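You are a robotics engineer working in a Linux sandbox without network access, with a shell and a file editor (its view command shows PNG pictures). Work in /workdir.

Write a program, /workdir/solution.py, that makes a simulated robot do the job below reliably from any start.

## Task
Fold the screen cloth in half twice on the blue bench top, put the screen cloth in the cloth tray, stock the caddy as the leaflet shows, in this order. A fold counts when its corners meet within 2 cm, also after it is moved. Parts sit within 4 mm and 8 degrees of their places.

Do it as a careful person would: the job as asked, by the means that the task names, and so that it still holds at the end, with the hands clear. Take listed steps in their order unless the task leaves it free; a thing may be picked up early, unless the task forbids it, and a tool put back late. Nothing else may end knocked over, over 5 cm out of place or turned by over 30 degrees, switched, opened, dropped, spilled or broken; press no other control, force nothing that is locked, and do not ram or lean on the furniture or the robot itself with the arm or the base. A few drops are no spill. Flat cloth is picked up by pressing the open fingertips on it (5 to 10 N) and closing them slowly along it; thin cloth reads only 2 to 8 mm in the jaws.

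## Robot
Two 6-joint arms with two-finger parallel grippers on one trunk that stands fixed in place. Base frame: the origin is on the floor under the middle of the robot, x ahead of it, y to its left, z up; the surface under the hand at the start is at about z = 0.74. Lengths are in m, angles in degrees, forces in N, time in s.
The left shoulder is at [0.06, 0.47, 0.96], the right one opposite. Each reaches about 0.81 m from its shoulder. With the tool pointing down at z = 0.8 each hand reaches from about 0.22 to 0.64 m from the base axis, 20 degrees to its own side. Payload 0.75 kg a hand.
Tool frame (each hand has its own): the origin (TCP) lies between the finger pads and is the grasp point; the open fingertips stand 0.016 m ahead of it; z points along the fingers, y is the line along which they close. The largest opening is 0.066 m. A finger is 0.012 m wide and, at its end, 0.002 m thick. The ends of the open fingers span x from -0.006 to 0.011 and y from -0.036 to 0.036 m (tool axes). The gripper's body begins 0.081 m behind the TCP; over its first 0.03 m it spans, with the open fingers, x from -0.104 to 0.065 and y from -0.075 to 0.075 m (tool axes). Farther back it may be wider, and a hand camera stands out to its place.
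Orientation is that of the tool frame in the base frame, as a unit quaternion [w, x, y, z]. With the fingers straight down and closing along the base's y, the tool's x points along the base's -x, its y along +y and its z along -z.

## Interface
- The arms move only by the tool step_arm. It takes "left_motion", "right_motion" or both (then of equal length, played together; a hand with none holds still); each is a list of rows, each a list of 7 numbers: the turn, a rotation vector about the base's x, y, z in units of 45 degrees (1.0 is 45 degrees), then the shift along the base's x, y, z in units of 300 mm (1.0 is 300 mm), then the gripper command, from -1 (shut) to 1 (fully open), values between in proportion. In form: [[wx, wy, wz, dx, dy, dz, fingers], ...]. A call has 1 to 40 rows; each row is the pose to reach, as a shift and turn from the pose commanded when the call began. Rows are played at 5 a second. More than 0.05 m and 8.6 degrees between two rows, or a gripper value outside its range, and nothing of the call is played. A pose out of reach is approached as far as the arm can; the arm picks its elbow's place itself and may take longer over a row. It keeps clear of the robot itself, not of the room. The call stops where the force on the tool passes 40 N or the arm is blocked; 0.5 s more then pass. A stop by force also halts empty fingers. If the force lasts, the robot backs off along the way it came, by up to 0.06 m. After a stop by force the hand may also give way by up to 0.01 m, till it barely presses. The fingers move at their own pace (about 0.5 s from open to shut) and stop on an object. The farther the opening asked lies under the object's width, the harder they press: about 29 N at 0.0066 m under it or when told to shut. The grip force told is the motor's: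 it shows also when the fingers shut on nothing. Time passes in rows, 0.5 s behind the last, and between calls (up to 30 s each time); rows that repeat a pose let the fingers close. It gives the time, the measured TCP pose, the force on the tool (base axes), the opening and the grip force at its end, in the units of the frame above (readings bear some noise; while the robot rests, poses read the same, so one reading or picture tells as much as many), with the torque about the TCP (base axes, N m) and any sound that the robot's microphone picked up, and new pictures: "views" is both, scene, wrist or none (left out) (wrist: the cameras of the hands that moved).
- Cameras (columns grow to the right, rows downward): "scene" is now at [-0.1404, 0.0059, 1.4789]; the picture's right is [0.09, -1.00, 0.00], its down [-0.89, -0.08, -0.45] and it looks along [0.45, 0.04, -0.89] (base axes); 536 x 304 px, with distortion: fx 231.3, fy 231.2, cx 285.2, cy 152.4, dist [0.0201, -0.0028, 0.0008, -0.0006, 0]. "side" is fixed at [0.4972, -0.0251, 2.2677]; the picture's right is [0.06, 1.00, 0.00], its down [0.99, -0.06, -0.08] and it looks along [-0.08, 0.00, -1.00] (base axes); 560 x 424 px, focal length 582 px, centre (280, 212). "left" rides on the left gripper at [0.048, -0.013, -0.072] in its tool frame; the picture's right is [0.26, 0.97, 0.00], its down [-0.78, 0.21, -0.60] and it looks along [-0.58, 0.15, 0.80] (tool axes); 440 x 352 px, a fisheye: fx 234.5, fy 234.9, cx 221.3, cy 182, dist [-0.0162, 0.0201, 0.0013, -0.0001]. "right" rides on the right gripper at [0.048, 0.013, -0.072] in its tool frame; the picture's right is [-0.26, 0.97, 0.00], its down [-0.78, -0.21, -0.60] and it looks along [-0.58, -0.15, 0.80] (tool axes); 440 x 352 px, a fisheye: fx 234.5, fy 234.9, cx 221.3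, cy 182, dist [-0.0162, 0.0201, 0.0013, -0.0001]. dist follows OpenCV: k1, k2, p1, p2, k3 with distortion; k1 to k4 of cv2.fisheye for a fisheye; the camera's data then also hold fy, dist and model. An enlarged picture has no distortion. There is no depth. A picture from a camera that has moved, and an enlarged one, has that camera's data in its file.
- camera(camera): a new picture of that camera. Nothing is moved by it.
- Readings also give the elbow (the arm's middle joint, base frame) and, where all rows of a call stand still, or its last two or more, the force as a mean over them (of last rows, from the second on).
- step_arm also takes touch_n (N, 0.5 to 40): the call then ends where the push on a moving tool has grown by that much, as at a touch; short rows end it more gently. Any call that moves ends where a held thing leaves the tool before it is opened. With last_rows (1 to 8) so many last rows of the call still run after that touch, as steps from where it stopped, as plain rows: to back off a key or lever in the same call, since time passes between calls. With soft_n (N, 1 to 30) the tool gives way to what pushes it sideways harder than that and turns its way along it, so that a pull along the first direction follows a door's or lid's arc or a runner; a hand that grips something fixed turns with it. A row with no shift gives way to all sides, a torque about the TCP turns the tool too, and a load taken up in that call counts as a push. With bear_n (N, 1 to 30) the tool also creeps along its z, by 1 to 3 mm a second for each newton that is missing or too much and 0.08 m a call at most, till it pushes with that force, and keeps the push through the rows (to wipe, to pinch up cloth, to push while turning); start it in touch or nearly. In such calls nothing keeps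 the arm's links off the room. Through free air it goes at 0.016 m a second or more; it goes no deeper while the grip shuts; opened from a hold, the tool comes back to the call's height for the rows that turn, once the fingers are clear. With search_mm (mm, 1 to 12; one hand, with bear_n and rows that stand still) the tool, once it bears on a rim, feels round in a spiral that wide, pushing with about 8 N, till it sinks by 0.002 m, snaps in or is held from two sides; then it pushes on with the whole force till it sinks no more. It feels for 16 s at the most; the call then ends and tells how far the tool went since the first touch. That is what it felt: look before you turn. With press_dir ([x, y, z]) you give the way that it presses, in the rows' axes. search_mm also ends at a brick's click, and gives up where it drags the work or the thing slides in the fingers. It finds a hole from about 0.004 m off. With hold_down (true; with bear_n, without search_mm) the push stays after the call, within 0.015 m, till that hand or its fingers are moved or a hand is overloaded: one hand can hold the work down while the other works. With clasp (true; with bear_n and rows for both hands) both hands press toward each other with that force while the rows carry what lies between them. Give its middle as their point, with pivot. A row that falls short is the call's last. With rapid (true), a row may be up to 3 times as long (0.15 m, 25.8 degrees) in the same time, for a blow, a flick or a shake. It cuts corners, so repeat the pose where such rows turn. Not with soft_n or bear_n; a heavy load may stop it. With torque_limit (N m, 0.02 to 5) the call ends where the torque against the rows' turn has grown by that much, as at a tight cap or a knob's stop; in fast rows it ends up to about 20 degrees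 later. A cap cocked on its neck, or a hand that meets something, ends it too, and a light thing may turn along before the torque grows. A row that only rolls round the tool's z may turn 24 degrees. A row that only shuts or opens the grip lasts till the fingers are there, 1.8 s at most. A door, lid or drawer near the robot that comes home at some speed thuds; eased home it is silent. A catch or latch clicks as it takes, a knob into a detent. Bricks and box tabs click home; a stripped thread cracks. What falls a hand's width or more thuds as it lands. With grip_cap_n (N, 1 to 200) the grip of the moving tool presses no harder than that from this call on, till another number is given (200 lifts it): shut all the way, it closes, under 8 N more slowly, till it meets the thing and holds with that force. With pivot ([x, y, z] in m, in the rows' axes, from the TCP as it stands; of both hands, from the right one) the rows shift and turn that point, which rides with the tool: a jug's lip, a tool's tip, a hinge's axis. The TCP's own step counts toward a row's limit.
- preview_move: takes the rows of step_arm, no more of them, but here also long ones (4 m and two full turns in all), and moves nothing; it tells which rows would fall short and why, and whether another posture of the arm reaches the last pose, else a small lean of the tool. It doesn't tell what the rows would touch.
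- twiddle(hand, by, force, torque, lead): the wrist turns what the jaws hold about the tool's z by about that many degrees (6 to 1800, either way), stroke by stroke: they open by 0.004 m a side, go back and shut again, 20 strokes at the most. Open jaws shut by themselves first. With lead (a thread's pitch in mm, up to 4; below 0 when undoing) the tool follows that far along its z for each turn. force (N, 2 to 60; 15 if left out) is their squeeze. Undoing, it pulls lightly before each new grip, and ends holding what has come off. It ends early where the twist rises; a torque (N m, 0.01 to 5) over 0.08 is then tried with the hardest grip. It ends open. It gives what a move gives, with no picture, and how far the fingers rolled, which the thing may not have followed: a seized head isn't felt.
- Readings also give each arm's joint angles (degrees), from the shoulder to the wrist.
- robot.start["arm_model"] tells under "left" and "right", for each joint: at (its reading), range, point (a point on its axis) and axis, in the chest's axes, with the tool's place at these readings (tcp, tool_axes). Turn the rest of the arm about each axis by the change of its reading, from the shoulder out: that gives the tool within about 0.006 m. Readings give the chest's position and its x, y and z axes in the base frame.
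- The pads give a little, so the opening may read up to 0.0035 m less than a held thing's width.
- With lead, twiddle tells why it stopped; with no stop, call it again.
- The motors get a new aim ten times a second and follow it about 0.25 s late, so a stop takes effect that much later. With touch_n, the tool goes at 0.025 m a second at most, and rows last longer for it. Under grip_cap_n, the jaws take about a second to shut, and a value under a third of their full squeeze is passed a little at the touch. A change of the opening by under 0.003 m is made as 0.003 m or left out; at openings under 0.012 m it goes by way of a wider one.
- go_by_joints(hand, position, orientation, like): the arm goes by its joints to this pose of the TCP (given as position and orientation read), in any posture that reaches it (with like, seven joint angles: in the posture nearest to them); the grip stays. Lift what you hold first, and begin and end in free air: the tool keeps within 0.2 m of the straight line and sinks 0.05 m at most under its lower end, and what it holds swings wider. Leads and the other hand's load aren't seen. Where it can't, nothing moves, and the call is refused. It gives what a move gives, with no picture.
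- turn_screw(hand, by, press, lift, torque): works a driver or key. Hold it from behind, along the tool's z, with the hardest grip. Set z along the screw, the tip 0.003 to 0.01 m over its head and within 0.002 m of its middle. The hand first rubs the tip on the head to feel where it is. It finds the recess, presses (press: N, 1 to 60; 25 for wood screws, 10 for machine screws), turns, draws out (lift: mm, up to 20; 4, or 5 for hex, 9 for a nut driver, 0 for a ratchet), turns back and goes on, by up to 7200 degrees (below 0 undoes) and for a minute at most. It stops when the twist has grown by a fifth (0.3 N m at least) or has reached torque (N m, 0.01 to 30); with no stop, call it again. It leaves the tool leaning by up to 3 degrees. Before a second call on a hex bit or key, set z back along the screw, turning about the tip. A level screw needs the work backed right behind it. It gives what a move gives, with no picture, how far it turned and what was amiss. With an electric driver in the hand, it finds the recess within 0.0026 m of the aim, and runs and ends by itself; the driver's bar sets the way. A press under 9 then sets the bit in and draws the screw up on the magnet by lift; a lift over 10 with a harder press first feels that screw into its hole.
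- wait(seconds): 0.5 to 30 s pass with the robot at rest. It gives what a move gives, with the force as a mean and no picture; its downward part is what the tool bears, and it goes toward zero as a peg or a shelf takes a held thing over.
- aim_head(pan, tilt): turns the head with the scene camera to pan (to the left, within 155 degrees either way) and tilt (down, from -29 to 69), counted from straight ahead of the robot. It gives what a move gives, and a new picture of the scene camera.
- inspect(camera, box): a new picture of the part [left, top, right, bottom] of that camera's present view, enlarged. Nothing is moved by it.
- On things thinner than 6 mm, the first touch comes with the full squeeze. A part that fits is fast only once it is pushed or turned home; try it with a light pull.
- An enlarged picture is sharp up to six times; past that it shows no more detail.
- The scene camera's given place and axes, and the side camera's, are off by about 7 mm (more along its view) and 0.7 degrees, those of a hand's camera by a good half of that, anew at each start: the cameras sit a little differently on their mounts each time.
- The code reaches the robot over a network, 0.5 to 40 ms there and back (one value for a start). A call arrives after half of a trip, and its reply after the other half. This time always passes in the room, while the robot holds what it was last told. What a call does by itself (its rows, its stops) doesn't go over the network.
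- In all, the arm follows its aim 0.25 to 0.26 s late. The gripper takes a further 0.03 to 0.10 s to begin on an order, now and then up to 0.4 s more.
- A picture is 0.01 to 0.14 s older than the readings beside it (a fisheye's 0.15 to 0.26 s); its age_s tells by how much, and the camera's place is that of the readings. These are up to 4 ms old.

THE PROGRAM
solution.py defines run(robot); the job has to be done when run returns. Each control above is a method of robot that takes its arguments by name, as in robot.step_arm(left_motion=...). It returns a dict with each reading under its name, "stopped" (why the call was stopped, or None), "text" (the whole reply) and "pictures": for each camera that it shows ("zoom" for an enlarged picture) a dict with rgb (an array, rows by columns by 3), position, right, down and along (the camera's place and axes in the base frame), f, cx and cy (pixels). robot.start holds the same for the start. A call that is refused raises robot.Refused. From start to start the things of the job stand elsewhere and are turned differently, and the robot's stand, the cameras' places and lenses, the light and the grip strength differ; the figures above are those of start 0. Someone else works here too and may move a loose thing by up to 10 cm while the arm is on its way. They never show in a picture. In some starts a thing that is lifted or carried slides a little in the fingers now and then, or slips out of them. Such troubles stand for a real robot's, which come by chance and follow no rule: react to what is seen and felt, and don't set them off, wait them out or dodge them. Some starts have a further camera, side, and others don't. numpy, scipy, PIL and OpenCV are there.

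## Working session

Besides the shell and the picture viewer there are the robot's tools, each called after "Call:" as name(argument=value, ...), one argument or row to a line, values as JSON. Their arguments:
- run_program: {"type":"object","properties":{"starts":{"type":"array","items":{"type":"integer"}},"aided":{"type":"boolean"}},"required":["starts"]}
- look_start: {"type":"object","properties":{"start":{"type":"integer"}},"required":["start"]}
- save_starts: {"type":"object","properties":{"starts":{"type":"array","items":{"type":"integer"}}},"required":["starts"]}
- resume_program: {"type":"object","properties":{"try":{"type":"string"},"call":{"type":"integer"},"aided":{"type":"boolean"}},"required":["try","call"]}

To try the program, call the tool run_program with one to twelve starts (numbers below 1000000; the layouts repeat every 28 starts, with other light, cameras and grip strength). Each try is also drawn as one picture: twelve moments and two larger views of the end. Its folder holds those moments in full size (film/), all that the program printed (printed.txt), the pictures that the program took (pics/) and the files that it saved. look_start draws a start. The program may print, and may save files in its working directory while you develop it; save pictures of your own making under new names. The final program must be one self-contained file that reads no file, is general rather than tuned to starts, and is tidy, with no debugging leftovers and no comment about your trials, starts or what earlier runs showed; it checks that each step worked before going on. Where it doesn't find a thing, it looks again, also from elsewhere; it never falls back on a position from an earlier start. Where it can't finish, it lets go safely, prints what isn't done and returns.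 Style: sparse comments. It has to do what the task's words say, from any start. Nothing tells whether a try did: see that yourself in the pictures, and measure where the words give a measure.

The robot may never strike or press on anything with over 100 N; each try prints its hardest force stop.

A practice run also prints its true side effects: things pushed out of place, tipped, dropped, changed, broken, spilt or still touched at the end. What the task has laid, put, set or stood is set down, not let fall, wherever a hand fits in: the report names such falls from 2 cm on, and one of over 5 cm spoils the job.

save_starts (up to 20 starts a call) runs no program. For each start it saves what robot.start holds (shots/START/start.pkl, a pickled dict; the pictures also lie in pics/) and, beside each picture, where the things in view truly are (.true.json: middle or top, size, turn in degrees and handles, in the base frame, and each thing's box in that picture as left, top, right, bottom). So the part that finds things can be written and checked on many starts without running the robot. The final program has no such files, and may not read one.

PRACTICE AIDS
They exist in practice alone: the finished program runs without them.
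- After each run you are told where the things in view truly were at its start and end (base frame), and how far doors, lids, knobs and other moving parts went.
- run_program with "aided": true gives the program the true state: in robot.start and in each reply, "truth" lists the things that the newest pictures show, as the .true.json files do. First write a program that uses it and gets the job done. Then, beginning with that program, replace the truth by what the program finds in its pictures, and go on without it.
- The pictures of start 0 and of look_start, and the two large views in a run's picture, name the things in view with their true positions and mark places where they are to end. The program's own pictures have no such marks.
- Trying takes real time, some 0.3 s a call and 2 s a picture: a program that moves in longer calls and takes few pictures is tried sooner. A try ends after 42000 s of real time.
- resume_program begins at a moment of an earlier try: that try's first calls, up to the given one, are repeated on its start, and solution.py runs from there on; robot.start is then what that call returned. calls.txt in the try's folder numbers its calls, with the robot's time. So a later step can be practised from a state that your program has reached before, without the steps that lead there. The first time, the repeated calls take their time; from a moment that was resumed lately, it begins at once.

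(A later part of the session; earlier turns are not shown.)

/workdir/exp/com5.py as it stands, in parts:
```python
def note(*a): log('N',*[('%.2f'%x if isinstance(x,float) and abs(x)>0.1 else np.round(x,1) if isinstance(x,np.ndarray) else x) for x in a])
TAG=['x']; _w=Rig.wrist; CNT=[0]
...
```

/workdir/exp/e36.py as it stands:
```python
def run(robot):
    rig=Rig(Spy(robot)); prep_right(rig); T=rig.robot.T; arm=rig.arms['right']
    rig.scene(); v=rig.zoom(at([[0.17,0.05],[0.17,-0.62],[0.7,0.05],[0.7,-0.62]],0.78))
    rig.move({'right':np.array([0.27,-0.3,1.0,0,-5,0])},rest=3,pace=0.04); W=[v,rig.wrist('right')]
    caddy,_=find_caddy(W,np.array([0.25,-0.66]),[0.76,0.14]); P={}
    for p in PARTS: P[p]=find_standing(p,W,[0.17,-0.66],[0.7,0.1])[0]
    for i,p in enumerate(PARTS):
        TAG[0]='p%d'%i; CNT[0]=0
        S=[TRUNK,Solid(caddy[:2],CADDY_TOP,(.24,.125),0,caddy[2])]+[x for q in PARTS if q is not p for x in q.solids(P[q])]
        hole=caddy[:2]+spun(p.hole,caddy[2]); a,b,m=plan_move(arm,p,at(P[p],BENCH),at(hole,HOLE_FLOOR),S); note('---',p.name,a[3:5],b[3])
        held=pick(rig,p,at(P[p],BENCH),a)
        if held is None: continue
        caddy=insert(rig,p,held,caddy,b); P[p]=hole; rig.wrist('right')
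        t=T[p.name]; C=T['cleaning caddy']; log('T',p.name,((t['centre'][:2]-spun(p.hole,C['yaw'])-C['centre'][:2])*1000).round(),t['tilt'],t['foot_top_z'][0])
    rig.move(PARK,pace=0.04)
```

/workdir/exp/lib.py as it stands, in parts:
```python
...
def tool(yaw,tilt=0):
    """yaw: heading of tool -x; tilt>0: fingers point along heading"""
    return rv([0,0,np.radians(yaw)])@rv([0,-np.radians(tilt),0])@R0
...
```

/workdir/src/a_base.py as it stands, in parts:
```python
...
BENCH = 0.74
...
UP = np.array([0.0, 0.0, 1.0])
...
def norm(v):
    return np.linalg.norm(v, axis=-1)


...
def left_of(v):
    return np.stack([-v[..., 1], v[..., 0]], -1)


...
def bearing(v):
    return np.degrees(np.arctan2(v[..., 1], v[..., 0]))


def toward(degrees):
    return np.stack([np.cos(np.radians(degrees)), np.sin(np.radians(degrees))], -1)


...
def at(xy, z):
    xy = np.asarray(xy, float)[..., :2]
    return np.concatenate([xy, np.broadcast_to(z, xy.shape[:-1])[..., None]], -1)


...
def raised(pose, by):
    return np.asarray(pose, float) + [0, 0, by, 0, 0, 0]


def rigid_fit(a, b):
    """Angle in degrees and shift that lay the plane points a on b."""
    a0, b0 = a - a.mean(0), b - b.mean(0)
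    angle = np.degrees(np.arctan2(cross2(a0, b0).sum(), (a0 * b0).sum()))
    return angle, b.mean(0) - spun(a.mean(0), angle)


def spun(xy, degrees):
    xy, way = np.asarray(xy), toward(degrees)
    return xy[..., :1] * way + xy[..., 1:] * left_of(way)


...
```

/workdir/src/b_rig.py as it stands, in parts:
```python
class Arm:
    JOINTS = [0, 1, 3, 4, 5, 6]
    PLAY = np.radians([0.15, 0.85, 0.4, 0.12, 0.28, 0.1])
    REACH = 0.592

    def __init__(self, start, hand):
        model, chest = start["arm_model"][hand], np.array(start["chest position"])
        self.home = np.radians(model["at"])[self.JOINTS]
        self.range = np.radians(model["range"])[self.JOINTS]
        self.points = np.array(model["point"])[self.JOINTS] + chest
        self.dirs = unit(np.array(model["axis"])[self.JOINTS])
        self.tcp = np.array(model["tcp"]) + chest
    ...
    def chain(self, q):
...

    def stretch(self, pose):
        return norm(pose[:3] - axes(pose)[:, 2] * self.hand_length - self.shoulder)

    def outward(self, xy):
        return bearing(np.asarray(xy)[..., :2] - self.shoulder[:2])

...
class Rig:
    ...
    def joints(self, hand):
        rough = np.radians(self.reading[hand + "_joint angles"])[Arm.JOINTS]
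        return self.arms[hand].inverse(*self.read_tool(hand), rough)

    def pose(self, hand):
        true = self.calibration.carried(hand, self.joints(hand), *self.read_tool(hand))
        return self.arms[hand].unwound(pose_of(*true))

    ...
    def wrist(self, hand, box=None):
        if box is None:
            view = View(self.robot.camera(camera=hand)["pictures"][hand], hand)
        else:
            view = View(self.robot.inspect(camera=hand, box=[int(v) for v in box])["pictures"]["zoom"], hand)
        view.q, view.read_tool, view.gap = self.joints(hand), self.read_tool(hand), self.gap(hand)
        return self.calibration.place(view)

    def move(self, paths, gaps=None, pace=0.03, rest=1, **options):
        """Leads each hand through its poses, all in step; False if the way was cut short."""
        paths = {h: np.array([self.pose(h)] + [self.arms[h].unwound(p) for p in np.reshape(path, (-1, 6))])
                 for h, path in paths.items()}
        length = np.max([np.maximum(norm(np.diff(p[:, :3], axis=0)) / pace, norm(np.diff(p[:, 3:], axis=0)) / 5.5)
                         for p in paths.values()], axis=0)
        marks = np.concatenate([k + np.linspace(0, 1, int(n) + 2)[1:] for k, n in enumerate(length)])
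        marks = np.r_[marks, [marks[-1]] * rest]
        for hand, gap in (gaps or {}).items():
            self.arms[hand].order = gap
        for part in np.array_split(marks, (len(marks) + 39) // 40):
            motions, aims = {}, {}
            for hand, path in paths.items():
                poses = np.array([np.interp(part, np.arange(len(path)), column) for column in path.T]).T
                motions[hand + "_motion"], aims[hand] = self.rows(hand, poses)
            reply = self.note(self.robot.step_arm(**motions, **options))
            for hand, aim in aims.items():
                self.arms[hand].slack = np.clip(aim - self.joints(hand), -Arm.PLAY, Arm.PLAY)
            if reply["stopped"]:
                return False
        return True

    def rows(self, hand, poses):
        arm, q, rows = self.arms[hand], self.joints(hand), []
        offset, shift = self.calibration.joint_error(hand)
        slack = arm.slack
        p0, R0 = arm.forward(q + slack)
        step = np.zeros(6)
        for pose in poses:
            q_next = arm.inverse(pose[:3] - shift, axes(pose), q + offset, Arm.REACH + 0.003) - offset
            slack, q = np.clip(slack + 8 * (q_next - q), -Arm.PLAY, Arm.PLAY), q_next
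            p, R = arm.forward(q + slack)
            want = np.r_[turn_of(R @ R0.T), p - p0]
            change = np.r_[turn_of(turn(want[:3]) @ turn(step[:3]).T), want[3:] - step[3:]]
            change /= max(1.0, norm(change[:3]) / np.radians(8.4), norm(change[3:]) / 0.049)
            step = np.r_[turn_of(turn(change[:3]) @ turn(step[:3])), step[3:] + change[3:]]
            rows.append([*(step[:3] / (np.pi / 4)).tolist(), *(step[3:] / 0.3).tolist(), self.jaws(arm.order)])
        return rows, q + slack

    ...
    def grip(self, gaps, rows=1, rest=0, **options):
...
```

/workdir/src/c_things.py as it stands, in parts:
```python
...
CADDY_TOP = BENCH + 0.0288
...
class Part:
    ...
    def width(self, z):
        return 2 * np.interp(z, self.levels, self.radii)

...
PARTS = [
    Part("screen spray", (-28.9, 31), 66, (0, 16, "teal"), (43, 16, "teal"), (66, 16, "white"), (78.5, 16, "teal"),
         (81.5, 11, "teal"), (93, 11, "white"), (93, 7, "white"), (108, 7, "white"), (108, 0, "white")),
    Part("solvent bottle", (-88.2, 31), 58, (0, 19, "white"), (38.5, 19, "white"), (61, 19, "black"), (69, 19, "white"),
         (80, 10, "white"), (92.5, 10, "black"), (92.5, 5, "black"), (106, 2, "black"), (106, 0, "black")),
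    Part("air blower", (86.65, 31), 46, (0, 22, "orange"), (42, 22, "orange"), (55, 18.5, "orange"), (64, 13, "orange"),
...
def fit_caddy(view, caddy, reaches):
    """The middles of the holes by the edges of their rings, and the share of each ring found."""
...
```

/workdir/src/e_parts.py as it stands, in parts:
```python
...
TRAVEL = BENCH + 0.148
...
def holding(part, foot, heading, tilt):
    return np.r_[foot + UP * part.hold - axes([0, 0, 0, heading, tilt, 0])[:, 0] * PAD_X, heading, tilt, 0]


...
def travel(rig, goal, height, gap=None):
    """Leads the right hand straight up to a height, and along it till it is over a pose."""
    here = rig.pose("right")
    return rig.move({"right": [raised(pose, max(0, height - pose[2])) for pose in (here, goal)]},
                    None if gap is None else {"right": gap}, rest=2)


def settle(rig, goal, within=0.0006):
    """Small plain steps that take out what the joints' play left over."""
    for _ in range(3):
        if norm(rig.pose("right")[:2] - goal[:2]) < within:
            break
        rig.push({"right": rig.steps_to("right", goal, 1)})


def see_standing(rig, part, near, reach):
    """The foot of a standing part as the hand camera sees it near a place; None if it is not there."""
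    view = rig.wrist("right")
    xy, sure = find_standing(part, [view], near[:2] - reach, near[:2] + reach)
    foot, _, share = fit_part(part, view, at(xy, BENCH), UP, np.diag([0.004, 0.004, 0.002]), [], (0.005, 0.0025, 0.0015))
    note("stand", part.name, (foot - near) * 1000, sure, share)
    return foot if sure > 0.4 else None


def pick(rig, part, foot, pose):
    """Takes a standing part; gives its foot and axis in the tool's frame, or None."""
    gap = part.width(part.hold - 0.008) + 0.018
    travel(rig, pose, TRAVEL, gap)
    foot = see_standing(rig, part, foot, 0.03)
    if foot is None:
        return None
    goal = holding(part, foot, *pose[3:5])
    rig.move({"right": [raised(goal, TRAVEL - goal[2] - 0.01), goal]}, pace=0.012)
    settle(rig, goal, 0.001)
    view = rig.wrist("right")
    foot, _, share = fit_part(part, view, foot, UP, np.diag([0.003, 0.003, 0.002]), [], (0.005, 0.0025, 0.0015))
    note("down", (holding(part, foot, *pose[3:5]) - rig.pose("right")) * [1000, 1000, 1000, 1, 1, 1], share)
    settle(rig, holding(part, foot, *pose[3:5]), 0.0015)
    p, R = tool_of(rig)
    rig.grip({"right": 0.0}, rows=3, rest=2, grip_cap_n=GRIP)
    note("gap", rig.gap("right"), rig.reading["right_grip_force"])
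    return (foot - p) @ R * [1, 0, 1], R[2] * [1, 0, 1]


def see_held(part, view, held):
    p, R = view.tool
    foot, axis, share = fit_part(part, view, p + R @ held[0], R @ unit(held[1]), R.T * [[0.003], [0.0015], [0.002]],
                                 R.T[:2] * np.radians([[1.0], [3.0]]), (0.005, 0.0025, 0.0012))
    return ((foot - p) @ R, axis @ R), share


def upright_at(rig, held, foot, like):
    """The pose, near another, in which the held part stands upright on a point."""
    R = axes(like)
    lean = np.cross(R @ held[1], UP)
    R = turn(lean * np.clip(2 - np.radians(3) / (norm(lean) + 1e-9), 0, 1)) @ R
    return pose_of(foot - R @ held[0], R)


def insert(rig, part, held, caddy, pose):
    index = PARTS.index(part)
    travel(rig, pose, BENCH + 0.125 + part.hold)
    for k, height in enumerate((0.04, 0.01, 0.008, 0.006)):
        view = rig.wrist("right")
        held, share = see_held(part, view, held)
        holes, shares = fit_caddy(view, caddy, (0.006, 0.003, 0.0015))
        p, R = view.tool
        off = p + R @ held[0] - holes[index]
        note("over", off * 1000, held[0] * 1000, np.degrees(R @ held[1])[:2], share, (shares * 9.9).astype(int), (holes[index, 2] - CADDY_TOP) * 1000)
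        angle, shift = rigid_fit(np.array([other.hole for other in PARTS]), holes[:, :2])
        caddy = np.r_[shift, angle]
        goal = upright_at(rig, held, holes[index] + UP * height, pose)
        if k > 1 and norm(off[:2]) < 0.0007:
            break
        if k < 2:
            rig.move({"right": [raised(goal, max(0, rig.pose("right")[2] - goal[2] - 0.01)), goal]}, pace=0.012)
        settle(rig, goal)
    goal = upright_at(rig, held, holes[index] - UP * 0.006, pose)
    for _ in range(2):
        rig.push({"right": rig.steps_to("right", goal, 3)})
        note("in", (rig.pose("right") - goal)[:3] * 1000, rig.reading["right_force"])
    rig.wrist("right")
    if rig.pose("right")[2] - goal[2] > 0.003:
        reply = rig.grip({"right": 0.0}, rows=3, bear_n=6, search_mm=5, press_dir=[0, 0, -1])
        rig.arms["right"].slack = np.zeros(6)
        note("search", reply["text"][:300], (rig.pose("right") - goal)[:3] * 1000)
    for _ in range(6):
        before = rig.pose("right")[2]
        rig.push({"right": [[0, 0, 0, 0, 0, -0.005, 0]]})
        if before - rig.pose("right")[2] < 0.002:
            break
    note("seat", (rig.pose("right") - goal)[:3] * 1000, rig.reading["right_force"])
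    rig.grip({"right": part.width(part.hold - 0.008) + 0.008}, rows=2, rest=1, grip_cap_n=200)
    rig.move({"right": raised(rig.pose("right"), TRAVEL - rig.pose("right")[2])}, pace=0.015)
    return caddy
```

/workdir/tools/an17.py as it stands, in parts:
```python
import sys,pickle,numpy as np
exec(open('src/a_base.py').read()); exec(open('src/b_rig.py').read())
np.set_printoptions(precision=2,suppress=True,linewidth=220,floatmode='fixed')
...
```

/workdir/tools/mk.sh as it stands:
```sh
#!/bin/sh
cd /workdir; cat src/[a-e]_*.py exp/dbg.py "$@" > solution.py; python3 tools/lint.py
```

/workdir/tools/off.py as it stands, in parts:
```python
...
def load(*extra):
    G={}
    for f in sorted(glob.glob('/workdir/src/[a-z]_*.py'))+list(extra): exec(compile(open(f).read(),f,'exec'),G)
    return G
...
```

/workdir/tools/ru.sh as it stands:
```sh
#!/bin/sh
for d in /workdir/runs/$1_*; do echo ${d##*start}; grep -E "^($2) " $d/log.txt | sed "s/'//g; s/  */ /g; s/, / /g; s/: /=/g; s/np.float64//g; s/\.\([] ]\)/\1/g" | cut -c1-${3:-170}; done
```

Call:
run_program(
  starts=[0,8,29],
  aided=true,
)

```text
start 0: the program ran to its end; ended at 149 s after 141 calls; force stops 0; side effects: none; picture: runs/044_start0/film.png
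truly, at the start (base frame, m): screen cloth middle [0.464, 0.05, 0.741], its own corners [[0.311, 0.196, 0.741], [0.317, -0.102, 0.741], [0.616, -0.091, 0.742], [0.608, 0.198, 0.741]], 100% lying open; blue bench top top [0.585, 0.025, 0.74], turned -90.0 degrees; cloth tray inside top [0.435, 0.36, 0.744], turned -90.0 degrees; cleaning caddy middle [0.556, -0.33, 0.754], turned -74.0 degrees; solvent bottle middle [0.334, -0.441, 0.793], turned -14.0 degrees; screen spray middle [0.368, -0.203, 0.794], turned -9.0 degrees; finger cot tube middle [0.37, -0.274, 0.775], turned 73.0 degrees; air blower middle [0.42, -0.138, 0.794], turned -169.0 degrees; swab tube middle [0.404, -0.399, 0.783], turned 125.0 degrees; lens brush middle [0.353, -0.151, 0.78], turned 36.0 degrees; inspection torch middle [0.257, -0.43, 0.782], turned -157.0 degrees; sticker tub middle [0.292, -0.259, 0.769], turned 70.0 degrees
truly, at the end (base frame, m): screen cloth middle [0.464, 0.05, 0.741], its own corners [[0.311, 0.196, 0.741], [0.317, -0.102, 0.741], [0.616, -0.091, 0.742], [0.608, 0.198, 0.741]], 100% lying open; blue bench top top [0.585, 0.025, 0.74], turned -90.0 degrees; cloth tray inside top [0.435, 0.36, 0.744], turned -90.0 degrees; cleaning caddy middle [0.556, -0.33, 0.754], turned -74.0 degrees; solvent bottle middle [0.334, -0.441, 0.793], turned -14.0 degrees; screen spray middle [0.368, -0.203, 0.794], turned -9.0 degrees; finger cot tube middle [0.37, -0.274, 0.775], turned 73.0 degrees; air blower middle [0.42, -0.138, 0.794], turned -169.0 degrees; swab tube middle [0.404, -0.399, 0.783], turned 125.0 degrees; lens brush middle [0.353, -0.151, 0.78], turned 36.0 degrees; inspection torch middle [0.257, -0.43, 0.782], turned -157.0 degrees; sticker tub middle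 [0.292, -0.259, 0.769], turned 70.0 degrees; cloth tray middle [0.435, 0.36, 0.752], turned -90.0 degrees

start 8: the program ran to its end; ended at 145 s after 141 calls; force stops 0; side effects: none; picture: runs/044_start8/film.png
truly, at the start (base frame, m): screen cloth middle [0.482, 0.098, 0.741], its own corners [[0.336, 0.251, 0.741], [0.329, -0.047, 0.741], [0.627, -0.049, 0.742], [0.632, 0.239, 0.741]], 99% lying open; blue bench top top [0.585, 0.075, 0.74], turned -90.0 degrees; cloth tray inside top [0.435, 0.41, 0.744], turned -90.0 degrees; cleaning caddy middle [0.576, -0.251, 0.754], turned -91.0 degrees; solvent bottle middle [0.423, -0.086, 0.793], turned 175.0 degrees; screen spray middle [0.421, -0.44, 0.794], turned -120.0 degrees; finger cot tube middle [0.366, -0.113, 0.775], turned -19.0 degrees; air blower middle [0.34, -0.398, 0.794], turned -88.0 degrees; swab tube middle [0.439, -0.245, 0.783], turned -105.0 degrees; lens brush middle [0.369, -0.183, 0.78], turned 39.0 degrees; inspection torch middle [0.273, -0.37, 0.782], turned 85.0 degrees; sticker tub middle [0.299, -0.183, 0.769], turned -180.0 degrees; cloth tray middle [0.435, 0.41, 0.752], turned -90.0 degrees
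truly, at the end (base frame, m): screen cloth middle [0.482, 0.098, 0.741], its own corners [[0.336, 0.251, 0.741], [0.329, -0.047, 0.741], [0.627, -0.049, 0.742], [0.632, 0.239, 0.741]], 99% lying open; blue bench top top [0.585, 0.075, 0.74], turned -90.0 degrees; cloth tray inside top [0.435, 0.41, 0.744], turned -90.0 degrees; cleaning caddy middle [0.576, -0.251, 0.754], turned -91.0 degrees; solvent bottle middle [0.423, -0.086, 0.793], turned 175.0 degrees; screen spray middle [0.421, -0.44, 0.794], turned -120.0 degrees; finger cot tube middle [0.366, -0.113, 0.775], turned -19.0 degrees; air blower middle [0.34, -0.398, 0.794], turned -88.0 degrees; swab tube middle [0.439, -0.245, 0.783], turned -105.0 degrees; lens brush middle [0.369, -0.183, 0.78], turned 39.0 degrees; inspection torch middle [0.273, -0.37, 0.782], turned 85.0 degrees; sticker tub middle [0.299, -0.183, 0.769], turned -180.0 degrees; cloth tray middle [0.435, 0.41, 0.752], turned -90.0 degrees

start 29: the program ran to its end; ended at 151 s after 141 calls; force stops 0; side effects: none; picture: runs/044_start29/film.png
truly, at the start (base frame, m): screen cloth middle [0.454, 0.068, 0.741], its own corners [[0.282, 0.191, 0.741], [0.33, -0.103, 0.741], [0.624, -0.05, 0.742], [0.576, 0.234, 0.741]], 100% lying open; blue bench top top [0.585, 0.025, 0.74], turned -90.0 degrees; cloth tray inside top [0.435, 0.36, 0.744], turned -90.0 degrees; cleaning caddy middle [0.59, -0.249, 0.754], turned -90.0 degrees; solvent bottle middle [0.393, -0.485, 0.793], turned -72.0 degrees; screen spray middle [0.276, -0.143, 0.794], turned -8.0 degrees; finger cot tube middle [0.443, -0.179, 0.775], turned 6.0 degrees; air blower middle [0.414, -0.249, 0.794], turned -133.0 degrees; swab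 tube middle [0.472, -0.348, 0.783], turned 159.0 degrees; lens brush middle [0.32, -0.318, 0.78], turned 58.0 degrees; inspection torch middle [0.305, -0.407, 0.782], turned 4.0 degrees; sticker tub middle [0.323, -0.252, 0.769], turned -159.0 degrees; cloth tray middle [0.435, 0.36, 0.752], turned -90.0 degrees; leaflet middle [0.777, -0.223, 0.873], turned -90.0 degrees
truly, at the end (base frame, m): screen cloth middle [0.454, 0.068, 0.741], its own corners [[0.282, 0.191, 0.741], [0.33, -0.103, 0.741], [0.624, -0.05, 0.742], [0.576, 0.234, 0.741]], 100% lying open; blue bench top top [0.585, 0.025, 0.74], turned -90.0 degrees; cloth tray inside top [0.435, 0.36, 0.744], turned -90.0 degrees; cleaning caddy middle [0.59, -0.249, 0.754], turned -90.0 degrees; solvent bottle middle [0.393, -0.485, 0.793], turned -72.0 degrees; screen spray middle [0.276, -0.143, 0.794], turned -8.0 degrees; finger cot tube middle [0.443, -0.179, 0.775], turned 6.0 degrees; air blower middle [0.414, -0.249, 0.794], turned -133.0 degrees; swab tube middle [0.472, -0.348, 0.783], turned 159.0 degrees; lens brush middle [0.32, -0.318, 0.78], turned 58.0 degrees; inspection torch middle [0.305, -0.407, 0.782], turned 4.0 degrees; sticker tub middle [0.323, -0.252, 0.769], turned -159.0 degrees; cloth tray middle [0.435, 0.36, 0.752], turned -90.0 degrees
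```

```bash
cd /workdir; cat > tools/an44.py <<'EOF'
import pickle,numpy as np,cv2
np.set_printoptions(precision=2,suppress=True,linewidth=200)
im=np.full((3*330,6*270,3),255,np.uint8); col=[(0,0,255),(0,160,0),(255,0,0),(200,0,200),(0,150,200)]
for r,s in enumerate((0,8,29)):
    D=pickle.load(open(f'/workdir/runs/044_start{s}/d.pkl','rb')); per=(len(D)-1)//5
    for i in range(1,len(D)):
        d,p=D[i],D[i-1]; e=np.degrees(d['Q'][-1]-d['q']); dq=np.degrees(d['q']-p['q']); seg=(i-1)//per
        for j in range(6):
            sc=60 if j in(1,2) else 150
            x=int(j*270+135+np.clip(dq[j]*(60 if j in (1,2) else 150),-130,130)); y=int(r*330+165-e[j]*sc)
            cv2.circle(im,(x,y),2 if len(d['Q'])<5 else 4,col[seg%5],-1 if len(d['Q'])<5 else 1)
    for j in range(6):
        sc=60 if j in(1,2) else 150
        for v in np.arange(-2.5,2.6,0.5):
            if abs(v*sc)<160: cv2.line(im,(j*270,int(r*330+165-v*sc)),(j*270+(265 if v==0 else 12),int(r*330+165-v*sc)),(0,0,0),1); cv2.putText(im,'%.1f'%v,(j*270+12,int(r*330+168-v*sc)),0,0.3,(0,0,0))
cv2.imwrite('/workdir/v/m.png',im)
EOF
python3 tools/an44.py
```

```text
(no output)
```

View /workdir/v/m.png

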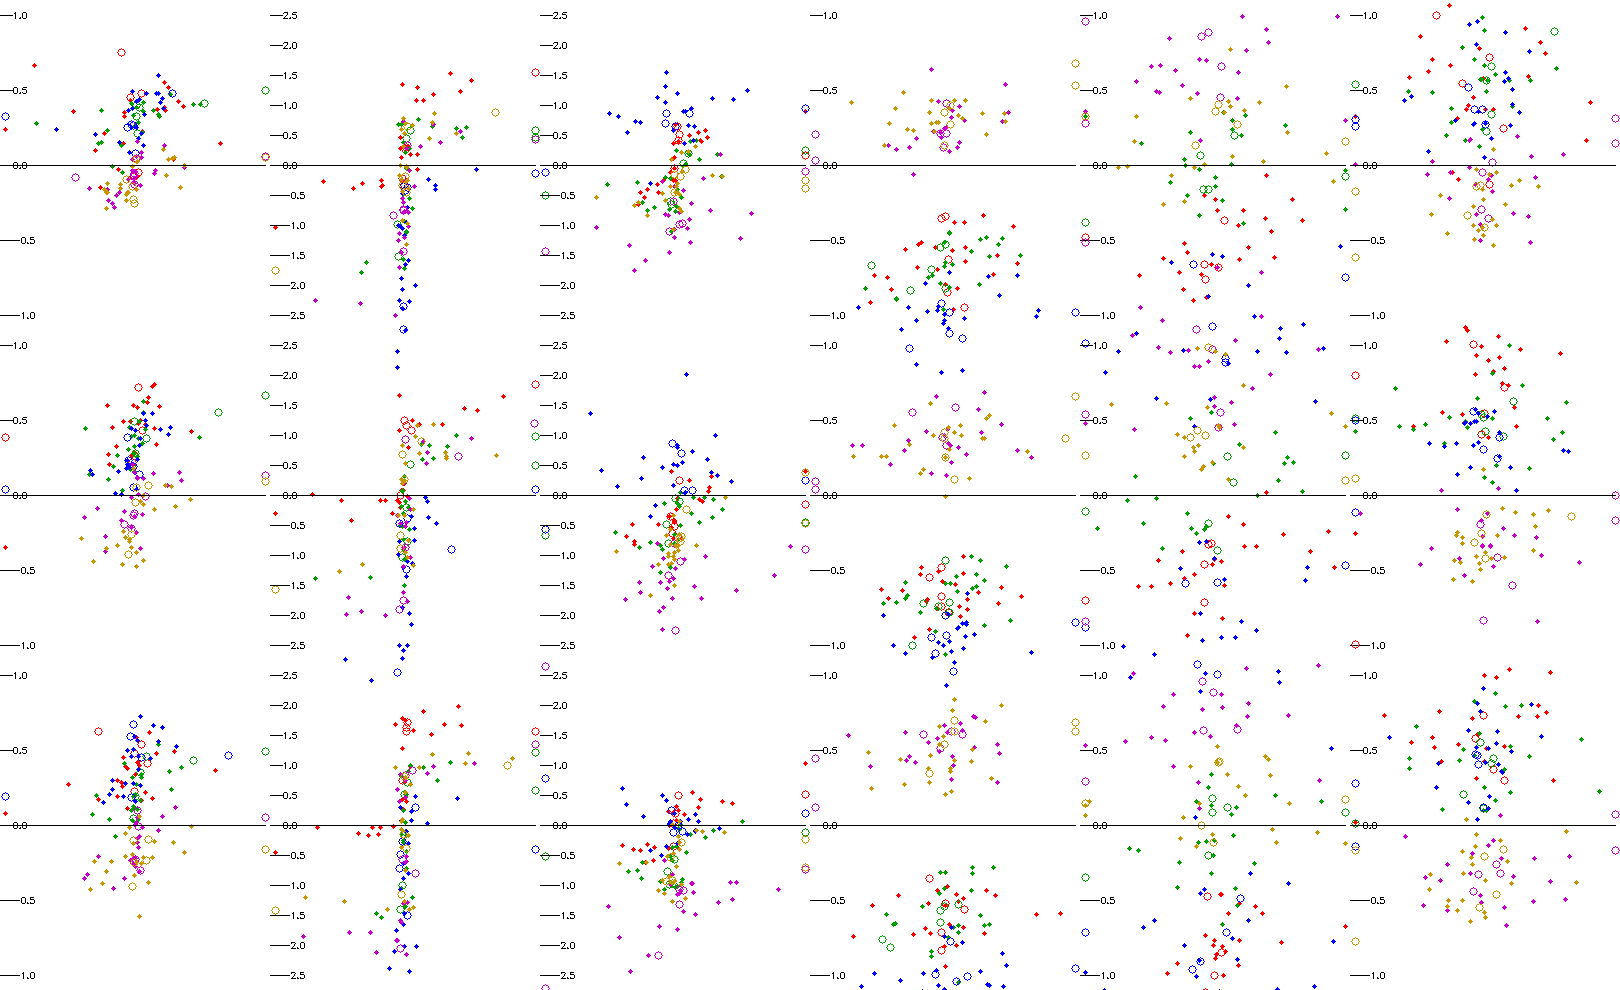

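```bash
cd /workdir
python3 - <<'EOF'
s=open('src/b_rig.py').read()
s=s.replace('''    PLAY = np.radians([0.15, 0.85, 0.4, 0.12, 0.28, 0.1])
''','')
s=s.replace('''    def stretch(self, pose):''','''    def play(self, q):
        """How far each joint's aim runs ahead of it; the shoulder's friction grows with the reach."""
        reach = norm(self.chain(q)[2][4, :2] - self.shoulder[:2])
        return np.radians([0.15, 0.3 + 1.6 * reach, 0.4, 0.12, 0.28, 0.1])

    def stretch(self, pose):''')
s=s.replace('''                self.arms[hand].slack = np.clip(aim - self.joints(hand), -Arm.PLAY, Arm.PLAY)
''','''                arm, q = self.arms[hand], self.joints(hand)
                arm.slack = np.clip(aim - q, -arm.play(q), arm.play(q))
''')
s=s.replace('''            slack, q = np.clip(slack + 8 * (q_next - q), -Arm.PLAY, Arm.PLAY), q_next
''','''            play = arm.play(q_next)
            slack, q = np.clip(slack + 8 * (q_next - q), -play, play), q_next
''')
open('src/b_rig.py','w').write(s)
s=open('src/e_parts.py').read()
s=s[:s.index('def settle(')]+s[s.index('def see_standing('):]
s=s.replace('''    rig.move({"right": [raised(goal, TRAVEL - goal[2] - 0.01), goal]}, pace=0.012)
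    settle(rig, goal, 0.001)
''','''    rig.move({"right": [raised(goal, TRAVEL - goal[2] - 0.008), raised(goal, 0.016)]}, pace=0.015)
    rig.move({"right": goal}, pace=0.008)
''')
s=s.replace('''    settle(rig, holding(part, foot, *pose[3:5]), 0.0015)
''','')
s=s[:s.index('def insert(')]+'''def insert(rig, part, held, caddy, pose):
    index = PARTS.index(part)
    way = toward(rig.arms["right"].outward(pose))
    slant = at(0.12 * left_of(way) - 0.25 * way, 1.0)
    travel(rig, pose + np.r_[slant * 0.03, 0, 0, 0], BENCH + 0.125 + part.hold)
    for k, height in enumerate((0.03, 0.012, 0.0, None)):
        view = rig.wrist("right")
        held, share = see_held(part, view, held)
        holes, shares = fit_caddy(view, caddy, (0.006, 0.003, 0.0015))
        p, R = view.tool
        off = p + R @ held[0] - holes[index]
        note("over", np.r_[spun(off[:2] - slant[:2] * (0.03, 0.03, 0.012, 0)[k], -bearing(way)), off[2]] * 1000, held[0] * 1000, np.degrees(R @ held[1])[:2], share, (shares * 9.9).astype(int), (holes[index, 2] - CADDY_TOP) * 1000)
        angle, shift = rigid_fit(np.array([other.hole for other in PARTS]), holes[:, :2])
        caddy = np.r_[shift, angle]
        if height is not None:
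            goal = upright_at(rig, held, holes[index] + UP * 0.003 + slant * height, pose)
            rig.move({"right": [raised(goal, max(0, rig.pose("right")[2] - goal[2] - 0.02)), goal][k > 0:]}, pace=(0.015, 0.008, 0.005)[k])
    goal = upright_at(rig, held, holes[index] - UP * 0.007, pose)
    rig.move({"right": goal}, pace=0.004)
    note("in", (rig.pose("right") - goal)[:3] * 1000, rig.reading["right_force"])
    rig.wrist("right")
    if rig.pose("right")[2] - goal[2] > 0.004:
        rig.grip({"right": 0.0}, rows=3, bear_n=6, search_mm=5, press_dir=[0, 0, -1])
        rig.arms["right"].slack = np.zeros(6)
        note("search", (rig.pose("right") - goal)[:3] * 1000)
    rig.move({"right": raised(goal, -0.019)}, pace=0.006)
    note("seat", (rig.pose("right") - goal)[:3] * 1000, rig.reading["right_force"])
    view = rig.wrist("right")
    held, share = see_held(part, view, held)
    holes, shares = fit_caddy(view, caddy, (0.003, 0.0015))
    note("seated", (view.tool[0] + view.tool[1] @ held[0] - holes[index]) * 1000, share)
    rig.grip({"right": part.width(part.hold - 0.008) + 0.008}, rows=2, rest=1, grip_cap_n=200)
    rig.move({"right": raised(rig.pose("right"), TRAVEL - rig.pose("right")[2])}, pace=0.015)
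    return caddy
'''
open('src/e_parts.py','w').write(s)
s=open('exp/com5.py').read()
s=s.replace("isinstance(x,float) and abs(x)>0.1","isinstance(x,float)")
open('exp/com5.py','w').write(s)
EOF
tools/mk.sh exp/d_g.py exp/tru.py exp/com3.py exp/com5.py exp/e36.py
```

```text
(no output)
```

Call:
run_program(
  starts=[0,8,35,54],
  aided=true,
)

```text
start 0: the program ran to its end; ended at 254 s after 187 calls; force stops 0; side effects: none; picture: runs/045_start0/film.png
truly, at the start (base frame, m): screen cloth middle [0.464, 0.05, 0.741], its own corners [[0.311, 0.196, 0.741], [0.317, -0.102, 0.741], [0.616, -0.091, 0.742], [0.608, 0.198, 0.741]], 100% lying open; blue bench top top [0.585, 0.025, 0.74], turned -90.0 degrees; cloth tray inside top [0.435, 0.36, 0.744], turned -90.0 degrees; cleaning caddy middle [0.556, -0.33, 0.754], turned -74.0 degrees; solvent bottle middle [0.334, -0.441, 0.793], turned -14.0 degrees; screen spray middle [0.368, -0.203, 0.794], turned -9.0 degrees; finger cot tube middle [0.37, -0.274, 0.775], turned 73.0 degrees; air blower middle [0.42, -0.138, 0.794], turned -169.0 degrees; swab tube middle [0.404, -0.399, 0.783], turned 125.0 degrees; lens brush middle [0.353, -0.151, 0.78], turned 36.0 degrees; inspection torch middle [0.257, -0.43, 0.782], turned -157.0 degrees; sticker tub middle [0.292, -0.259, 0.769], turned 70.0 degrees
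truly, at the end (base frame, m): screen cloth middle [0.464, 0.05, 0.741], its own corners [[0.311, 0.196, 0.741], [0.317, -0.102, 0.741], [0.616, -0.091, 0.742], [0.608, 0.198, 0.741]], 100% lying open; blue bench top top [0.585, 0.025, 0.74], turned -90.0 degrees; cloth tray inside top [0.435, 0.36, 0.744], turned -90.0 degrees; cleaning caddy middle [0.556, -0.33, 0.754], turned -74.0 degrees; solvent bottle middle [0.564, -0.216, 0.807], turned 45.0 degrees; screen spray middle [0.628, -0.28, 0.773], turned -84.0 degrees; finger cot tube middle [0.595, -0.344, 0.781], turned -4.0 degrees; air blower middle [0.608, -0.402, 0.799], turned 154.0 degrees; swab tube middle [0.529, -0.286, 0.781], turned -97.0 degrees; lens brush middle [0.514, -0.311, 0.785], turned 58.0 degrees; inspection torch middle [0.549, -0.355, 0.795], turned -156.0 degrees; sticker tub middle [0.549, -0.423, 0.774], turned 36.0 degrees; cloth tray middle [0.435, 0.36, 0.752], turned -90.0 degrees; red lead middle [0.392, -0.915, 0.742]

start 8: the program ran to its end; ended at 241 s after 188 calls; force stops 0; side effects: none; picture: runs/045_start8/film.png
truly, at the start (base frame, m): screen cloth middle [0.482, 0.098, 0.741], its own corners [[0.336, 0.251, 0.741], [0.329, -0.047, 0.741], [0.627, -0.049, 0.742], [0.632, 0.239, 0.741]], 99% lying open; blue bench top top [0.585, 0.075, 0.74], turned -90.0 degrees; cloth tray inside top [0.435, 0.41, 0.744], turned -90.0 degrees; cleaning caddy middle [0.576, -0.251, 0.754], turned -91.0 degrees; solvent bottle middle [0.423, -0.086, 0.793], turned 175.0 degrees; screen spray middle [0.421, -0.44, 0.794], turned -120.0 degrees; finger cot tube middle [0.366, -0.113, 0.775], turned -19.0 degrees; air blower middle [0.34, -0.398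, 0.794], turned -88.0 degrees; swab tube middle [0.439, -0.245, 0.783], turned -105.0 degrees; lens brush middle [0.369, -0.183, 0.78], turned 39.0 degrees; inspection torch middle [0.273, -0.37, 0.782], turned 85.0 degrees; sticker tub middle [0.299, -0.183, 0.769], turned -180.0 degrees; cloth tray middle [0.435, 0.41, 0.752], turned -90.0 degrees
truly, at the end (base frame, m): screen cloth middle [0.482, 0.098, 0.741], its own corners [[0.336, 0.251, 0.741], [0.329, -0.047, 0.741], [0.627, -0.049, 0.742], [0.632, 0.239, 0.741]], 99% lying open; blue bench top top [0.585, 0.075, 0.74], turned -90.0 degrees; cloth tray inside top [0.435, 0.41, 0.744], turned -90.0 degrees; cleaning caddy middle [0.576, -0.251, 0.754], turned -91.0 degrees; solvent bottle middle [0.636, -0.173, 0.794], turned 120.0 degrees; screen spray middle [0.607, -0.224, 0.799], turned -99.0 degrees; finger cot tube middle [0.608, -0.275, 0.78], turned -8.0 degrees; air blower middle [0.606, -0.337, 0.799], turned -87.0 degrees; swab tube middle [0.552, -0.119, 0.775], turned -161.0 degrees; lens brush middle [0.521, -0.249, 0.778], turned 141.0 degrees; inspection torch middle [0.542, -0.275, 0.787], turned 82.0 degrees; sticker tub middle [0.543, -0.337, 0.774], turned 145.0 degrees; cloth tray middle [0.435, 0.41, 0.752], turned -90.0 degrees; red lead middle [0.392, -0.865, 0.742]; red power plug middle [0.54, -0.83, 0.745], turned -90.0 degrees

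start 35: the program ran to its end; ended at 235 s after 169 calls; force stops 0; side effects: none; picture: runs/045_start35/film.png
truly, at the start (base frame, m): screen cloth middle [0.418, 0.014, 0.741], its own corners [[0.25, 0.142, 0.741], [0.289, -0.153, 0.741], [0.584, -0.109, 0.742], [0.545, 0.177, 0.741]], 100% lying open; blue bench top top [0.535, -0.025, 0.74], turned -90.0 degrees; cloth tray inside top [0.385, 0.31, 0.744], turned -90.0 degrees; cleaning caddy middle [0.491, -0.402, 0.754], turned -100.0 degrees; solvent bottle middle [0.251, -0.336, 0.793], turned -157.0 degrees; screen spray middle [0.341, -0.402, 0.794], turned 72.0 degrees; finger cot tube middle [0.331, -0.223, 0.775], turned -139.0 degrees; air blower middle [0.351, -0.326, 0.794], turned -103.0 degrees; swab tube middle [0.206, -0.4, 0.783], turned 161.0 degrees; lens brush middle [0.498, -0.223, 0.78], turned -71.0 degrees; inspection torch middle [0.243, -0.488, 0.782], turned -122.0 degrees; sticker tub middle [0.27, -0.187, 0.769], turned 3.0 degrees; cloth tray middle [0.385, 0.31, 0.752], turned -90.0 degrees
truly, at the end (base frame, m): screen cloth middle [0.418, 0.014, 0.741], its own corners [[0.25, 0.142, 0.741], [0.289, -0.153, 0.741], [0.584, -0.109, 0.742], [0.545, 0.177, 0.741]], 100% lying open; blue bench top top [0.535, -0.025, 0.74], turned -90.0 degrees; cloth tray inside top [0.385, 0.31, 0.744], turned -90.0 degrees; cleaning caddy middle [0.492, -0.403, 0.754], turned -99.0 degrees; solvent bottle middle [0.554, -0.306, 0.806], turned -145.0 degrees; screen spray middle [0.526, -0.379, 0.799], turned 68.0 degrees; finger cot tube middle [0.541, -0.419, 0.782], turned -55.0 degrees; air blower middle [0.509, -0.492, 0.799], turned -144.0 degrees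; swab tube middle [0.403, -0.134, 0.754], turned 131.0 degrees; lens brush middle [0.463, -0.368, 0.785], turned -87.0 degrees; inspection torch middle [0.243, -0.488, 0.782], turned -122.0 degrees; sticker tub middle [0.435, -0.483, 0.783], turned -72.0 degrees; cloth tray middle [0.385, 0.31, 0.752], turned -90.0 degrees

start 54: the program ran to its end; ended at 253 s after 187 calls; force stops 0; side effects: cs swabs on the floor; picture: runs/045_start54/film.png
truly, at the start (base frame, m): screen cloth middle [0.482, 0.06, 0.741], its own corners [[0.323, 0.198, 0.741], [0.343, -0.098, 0.741], [0.64, -0.073, 0.742], [0.619, 0.214, 0.741]], 100% lying open; blue bench top top [0.635, 0.025, 0.74], turned -90.0 degrees; cloth tray inside top [0.485, 0.36, 0.744], turned -90.0 degrees; cleaning caddy middle [0.604, -0.38, 0.754], turned 75.0 degrees; solvent bottle middle [0.412, -0.305, 0.793], turned 83.0 degrees; screen spray middle [0.472, -0.381, 0.794], turned 127.0 degrees; finger cot tube middle [0.458, -0.194, 0.775], turned 31.0 degrees; air blower middle [0.422, -0.475, 0.794], turned -167.0 degrees; swab tube middle [0.301, -0.421, 0.783], turned -62.0 degrees; lens brush middle [0.645, -0.109, 0.78], turned 153.0 degrees; inspection torch middle [0.476, -0.254, 0.782], turned -149.0 degrees; sticker tub middle [0.372, -0.154, 0.769], turned 71.0 degrees; cloth tray middle [0.485, 0.36, 0.752], turned -90.0 degrees
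truly, at the end (base frame, m): screen cloth middle [0.482, 0.06, 0.741], its own corners [[0.323, 0.198, 0.741], [0.343, -0.098, 0.741], [0.64, -0.073, 0.742], [0.619, 0.214, 0.741]], 100% lying open; blue bench top top [0.635, 0.025, 0.74], turned -90.0 degrees; cloth tray inside top [0.485, 0.36, 0.744], turned -90.0 degrees; cleaning caddy middle [0.604, -0.38, 0.754], turned 74.0 degrees; solvent bottle middle [0.551, -0.458, 0.798], turned 98.0 degrees; screen spray middle [0.568, -0.399, 0.799], turned 123.0 degrees; finger cot tube middle [0.551, -0.366, 0.782], turned -42.0 degrees; air blower middle [0.597, -0.288, 0.799], turned 161.0 degrees; swab tube middle [0.678, -0.539, 0.013], turned 27.0 degrees; lens brush middle [0.63, -0.418, 0.785], turned -151.0 degrees; inspection torch middle [0.643, -0.365, 0.787], turned -163.0 degrees; sticker tub middle [0.668, -0.307, 0.782], turned 30.0 degrees; cloth tray middle [0.485, 0.36, 0.752], turned -90.0 degrees
```

```bash
cd /workdir; tools/ru.sh 045 'N|T|STOP|SHORT' 120 > /tmp/o; head -100 /tmp/o | cut -c3-
```

```text
--- screen spray [60.1 0 ] 18.35
stand screen spray [-1.4 1 1.7] 0.66 0.63
down [ 1.4 1 2.9 0.1 0.8 -0.3] 0.80
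gap 0.03 16.80
over [-0.9 -2.3 89.2] [ 1.1 -0.5 63.1] [1.3 0.4] 0.51 [5 9 9 7 9 9 9 9] -0.86
over [-0 1.3 26.8] [ 1.7 -0.4 62 ] [ 0.2 -0 ] 0.55 [3 9 9 9 9 9 9 4] -0.42
over [-4.1 1.1 6.7] [ 4.6 0.6 62.4] [2.6 0.2] 0.35 [2 8 9 9 9 9 8 3] -0.22
over [-6.1 -0.4 -0.6] [ 8.9 -0.4 61.6] [6.6 2.3] 0.36 [3 9 9 9 9 9 6 3] 0.03
in [4.9 0.7 3.3] [20.6 6.0 3.2]
seat [11.3 1.5 -4.4] [18.2 3.6 16.2]
seated [ 6.8 0.8 -13.7] 0.09
screen spray [44 13] 125 0.731
--- solvent bottle [5.2 0 ] 74.61
stand solvent bottle [-1 2.3 1.1] 0.67 0.58
down [4.7 0 1.3 0.1 0.3 0 ] 0.76
gap 0.04 16.00
over [-1.8 5.6 80.9] [-0.9 -1.4 56.8] [2 0.6] 0.57 [6 6 3 9 0 0 5 9] -0.99
over [-5.1 0.6 20.4] [-0.8 -1.4 56.4] [1.1 0.4] 0.54 [6 4 2 9 0 0 3 7] -0.60
over [-5 0.2 1.2] [-1 -2 57] [1.4 0.4] 0.53 [6 3 1 7 0 0 2 7] -0.23
over [-6.4 0.7 -1 ] [ 1.5 -0.6 56.4] [3.3 2.7] 0.54 [4 3 0 6 0 0 1 7] -0.43
in [1.3 3.8 3 ] [17.1 10.7 3.2]
seat [ 2.3 13.9 -9.3] [7.7 10.8 18.1]
seated [ 1.1 6.1 -18.4] 0.13
solvent bottle [ 3 21] 29 0.748
--- air blower [41.8 0 ] 6.43
stand air blower [-2.4 1.4 -0.6] 0.60 0.61
down [ 1.1 1.3 4.1 0.2 0.1 -0.1] 0.69
gap 0.04 14.60
over [ 2.4 3.8 92 ] [ 0.8 1.5 45 ] [ 2.9 -0.7] 0.31 [7 5 5 4 9 5 1 0] -1.26
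over [-5.6 -0.8 27 ] [ 4.2 0.2 45 ] [3.4 0.4] 0.45 [6 3 2 5 9 2 0 0] -1.25
over [ 1.5 -4.9 10.4] [ 0.6 -2.2 46.8] [-1.1 1.9] 0.35 [7 1 3 4 7 0 0 0] -0.59
over [-5.6 -1.2 -1.2] [ 2.2 -3.2 45.9] [0.9 0.4] 0.38 [7 0 1 5 7 1 0 0] 0.04
in [ 1.1 -1 2.3] [-17.3 -2.3 5.2]
seat [ 2.8 1.5 -16.1] [5.0 -0.6 8.7]
seated [ 2.7 3.5 -22.6] 0.29
air blower [-2 3] 0 0.745
--- finger cot tube [31.6 -5 ] -47.10
stand finger cot tube [-1.8 0 -1.3] 0.77 0.56
down [ 3.6 0.4 4.2 0.1 0.2 -0 ] 0.66
gap 0.03 14.10
over [ 0.2 -1 91.3] [-4.2 1.1 52.4] [1.2 1 ] 0.41 [5 2 0 3 5 9 9 0] -0.34
over [-3 0.2 22.4] [-4.2 1.5 52 ] [0.9 0.2] 0.40 [3 0 0 4 2 9 9 0] -0.13
over [-3.9 0.1 1.7] [-4.3 1.5 52.2] [ 0.9 -0.1] 0.45 [3 0 0 2 2 9 9 0] 0.54
over [-5.6 2.2 -0.9] [ 0 -0.9 51.6] [ 5.9 -2.4] 0.39 [2 0 0 3 2 8 8 0] 0.51
in [-0.2 -1.1 -7.5] [19.5 3.8 -3.5]
seat [ 0.7 -0.5 -16.4] [-1.1 -1.7 9.4]
seated [ 0.8 -1.6 -22.8] 0.34
finger cot tube [0 2] 0 0.745
--- sticker tub [41.5 0 ] 5.28
stand sticker tub [-0.9 -0.4 2.2] 0.68 0.52
down [ 0.6 1.5 0.1 0.3 -0.1 -0.1] 0.77
gap 0.03 13.90
over [-0.5 -0.5 85.4] [ 0.5 0.3 49.1] [ 0.7 -0.3] 0.58 [7 6 0 3 5 9 9 8] 0.36
over [-5.2 -0.1 27.3] [ 3.8 -0 48 ] [3.1 0.2] 0.48 [3 5 0 0 2 9 9 7] 0.68
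over [-3.8 2.9 10.3] [ 4.9 2.2 47 ] [ 2.1 -1.7] 0.41 [3 3 0 0 4 9 9 2] 0.03
over [-5.2 -1.3 -3.4] [ 6.7 -0.3 46.2] [2.1 1.7] 0.41 [4 0 0 0 4 7 9 0] 0.24
in [-2.4 -1.2 -4.5] [14.1 2.8 -3.4]
seat [ -1.1 -1.1 -14.3] [-3.7 -2.3 15.2]
seated [ 2 -0.7 -22.8] 0.45
sticker tub [ 2 -0] 0 0.745
--- inspection torch [10.9 0 ] 12.44
stand inspection torch [-0 1.3 0.1] 0.48 0.39
down [ 4.3 -0.4 3.3 -0.4 0.6 0.1] 0.48
gap 0.02 14.50
over [ 0.9 0.9 89.6] [-2 -1 72.8] [0.2 0.4] 0.57 [4 4 1 0 5 7 9 9] 0.14
over [-4.6 -0.4 24 ] [ 0.5 -0.5 72.3] [1.1 0.6] 0.36 [0 2 0 0 5 3 9 9] 0.01
over [-4.1 -1.2 3.4] [ 0.2 -0.8 72.5] [1 1] 0.37 [0 1 0 0 4 3 9 9] 0.38
over [-6.7 1.2 1.5] [10.5 -0.3 70.2] [7.3 1.5] 0.41 [0 2 0 0 5 3 9 9] 0.32
in [4 1.8 6.8] [15.1 4.5 5.4]
OP call 138 stopped in row 3 (right hand)=it sank and bears again or is held from two sides; the commanded pose is now
search [-2.2 -0.9 0 ]
seat [ 7.7 2 -6.3] [-4.9 -2.2 12.0]
seated [ 1.1 0.9 -13.8] 0.14
ORT call 141 ch approached as far as the arm can=row 1 (row 1=the arm cant take that pose from this posture; short by 
inspection torch [19 9] 40 0.754
--- lens brush [46.5 0 ] 68.84
stand lens brush [-1.3 2 -2.6] 0.80 0.64
down [-0.3 -1.8 0.8 0.2 -0.6 -0.2] 0.64
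gap 0.02 14.30
over [-0.6 0 95.6] [ 5 -1.3 42.6] [ 1 -0.6] 0.49 [6 0 3 2 5 3 9 5] -0.43
over [-0.8 -1.2 29.3] [ 6 -1.4 41 ] [0.6 0.9] 0.40 [2 0 4 2 4 3 5 0] -0.17
over [-5 -5.4 9.6] [10.5 -2.8 41.7] [1.6 4.2] 0.25 [0 0 3 1 3 3 4 0] -0.03
over [2.1 3.9 1.3] [ 5.4 -1.4 42.6] [-0.9 -3.7] 0.38 [1 1 3 1 2 3 6 0] 0.21
in [-1.1 -0.8 -3.2] [-12.7 -5.1 2.6]
seat [ -0.8 0.3 -16 ] [-2.7 -0.8 15.0]
seated [ 0.6 2.4 -23.7] 0.30
lens brush [-1 1] 0 0.745
--- swab tube [11.1 0 ] 25.72
stand swab tube [-1.7 1.4 3.1] 0.55 0.49
down [-1.2 0.1 0.6 0.3 -0.5 0.1] 0.51
gap 0.02 14.60
over [-2.4 0.5 93.1] [ 2.2 -0.6 69.8] [-0.3 -0.3] 0.50 [4 0 2 3 6 3 3 6] -0.56
over [-5.2 0.2 30.2] [ 6.5 -0.2 70 ] [3 0.7] 0.36 [0 0 1 2 6 4 5 3] -1.19
over [1.6 0.2 9.1] [ 2.5 -0.2 69.3] [-2.6 -0.8] 0.48 [0 0 1 2 7 4 5 4] -0.55
over [-5.9 2.8 1.4] [ 6.1 0.8 69.5] [ 2.8 -0.2] 0.35 [0 0 1 2 7 4 4 3] -0.91
in [5.3 3.6 4.2] [10.6 4.3 13.0]
OP call 181 stopped in row 3 (right hand)=it sank and bears again or is held from two sides; the commanded pose is now
search [ 11.4 9.8 -10.2]
seat [ 7.4 4.1 -7.3] [17.2 9.4 2.9]
```

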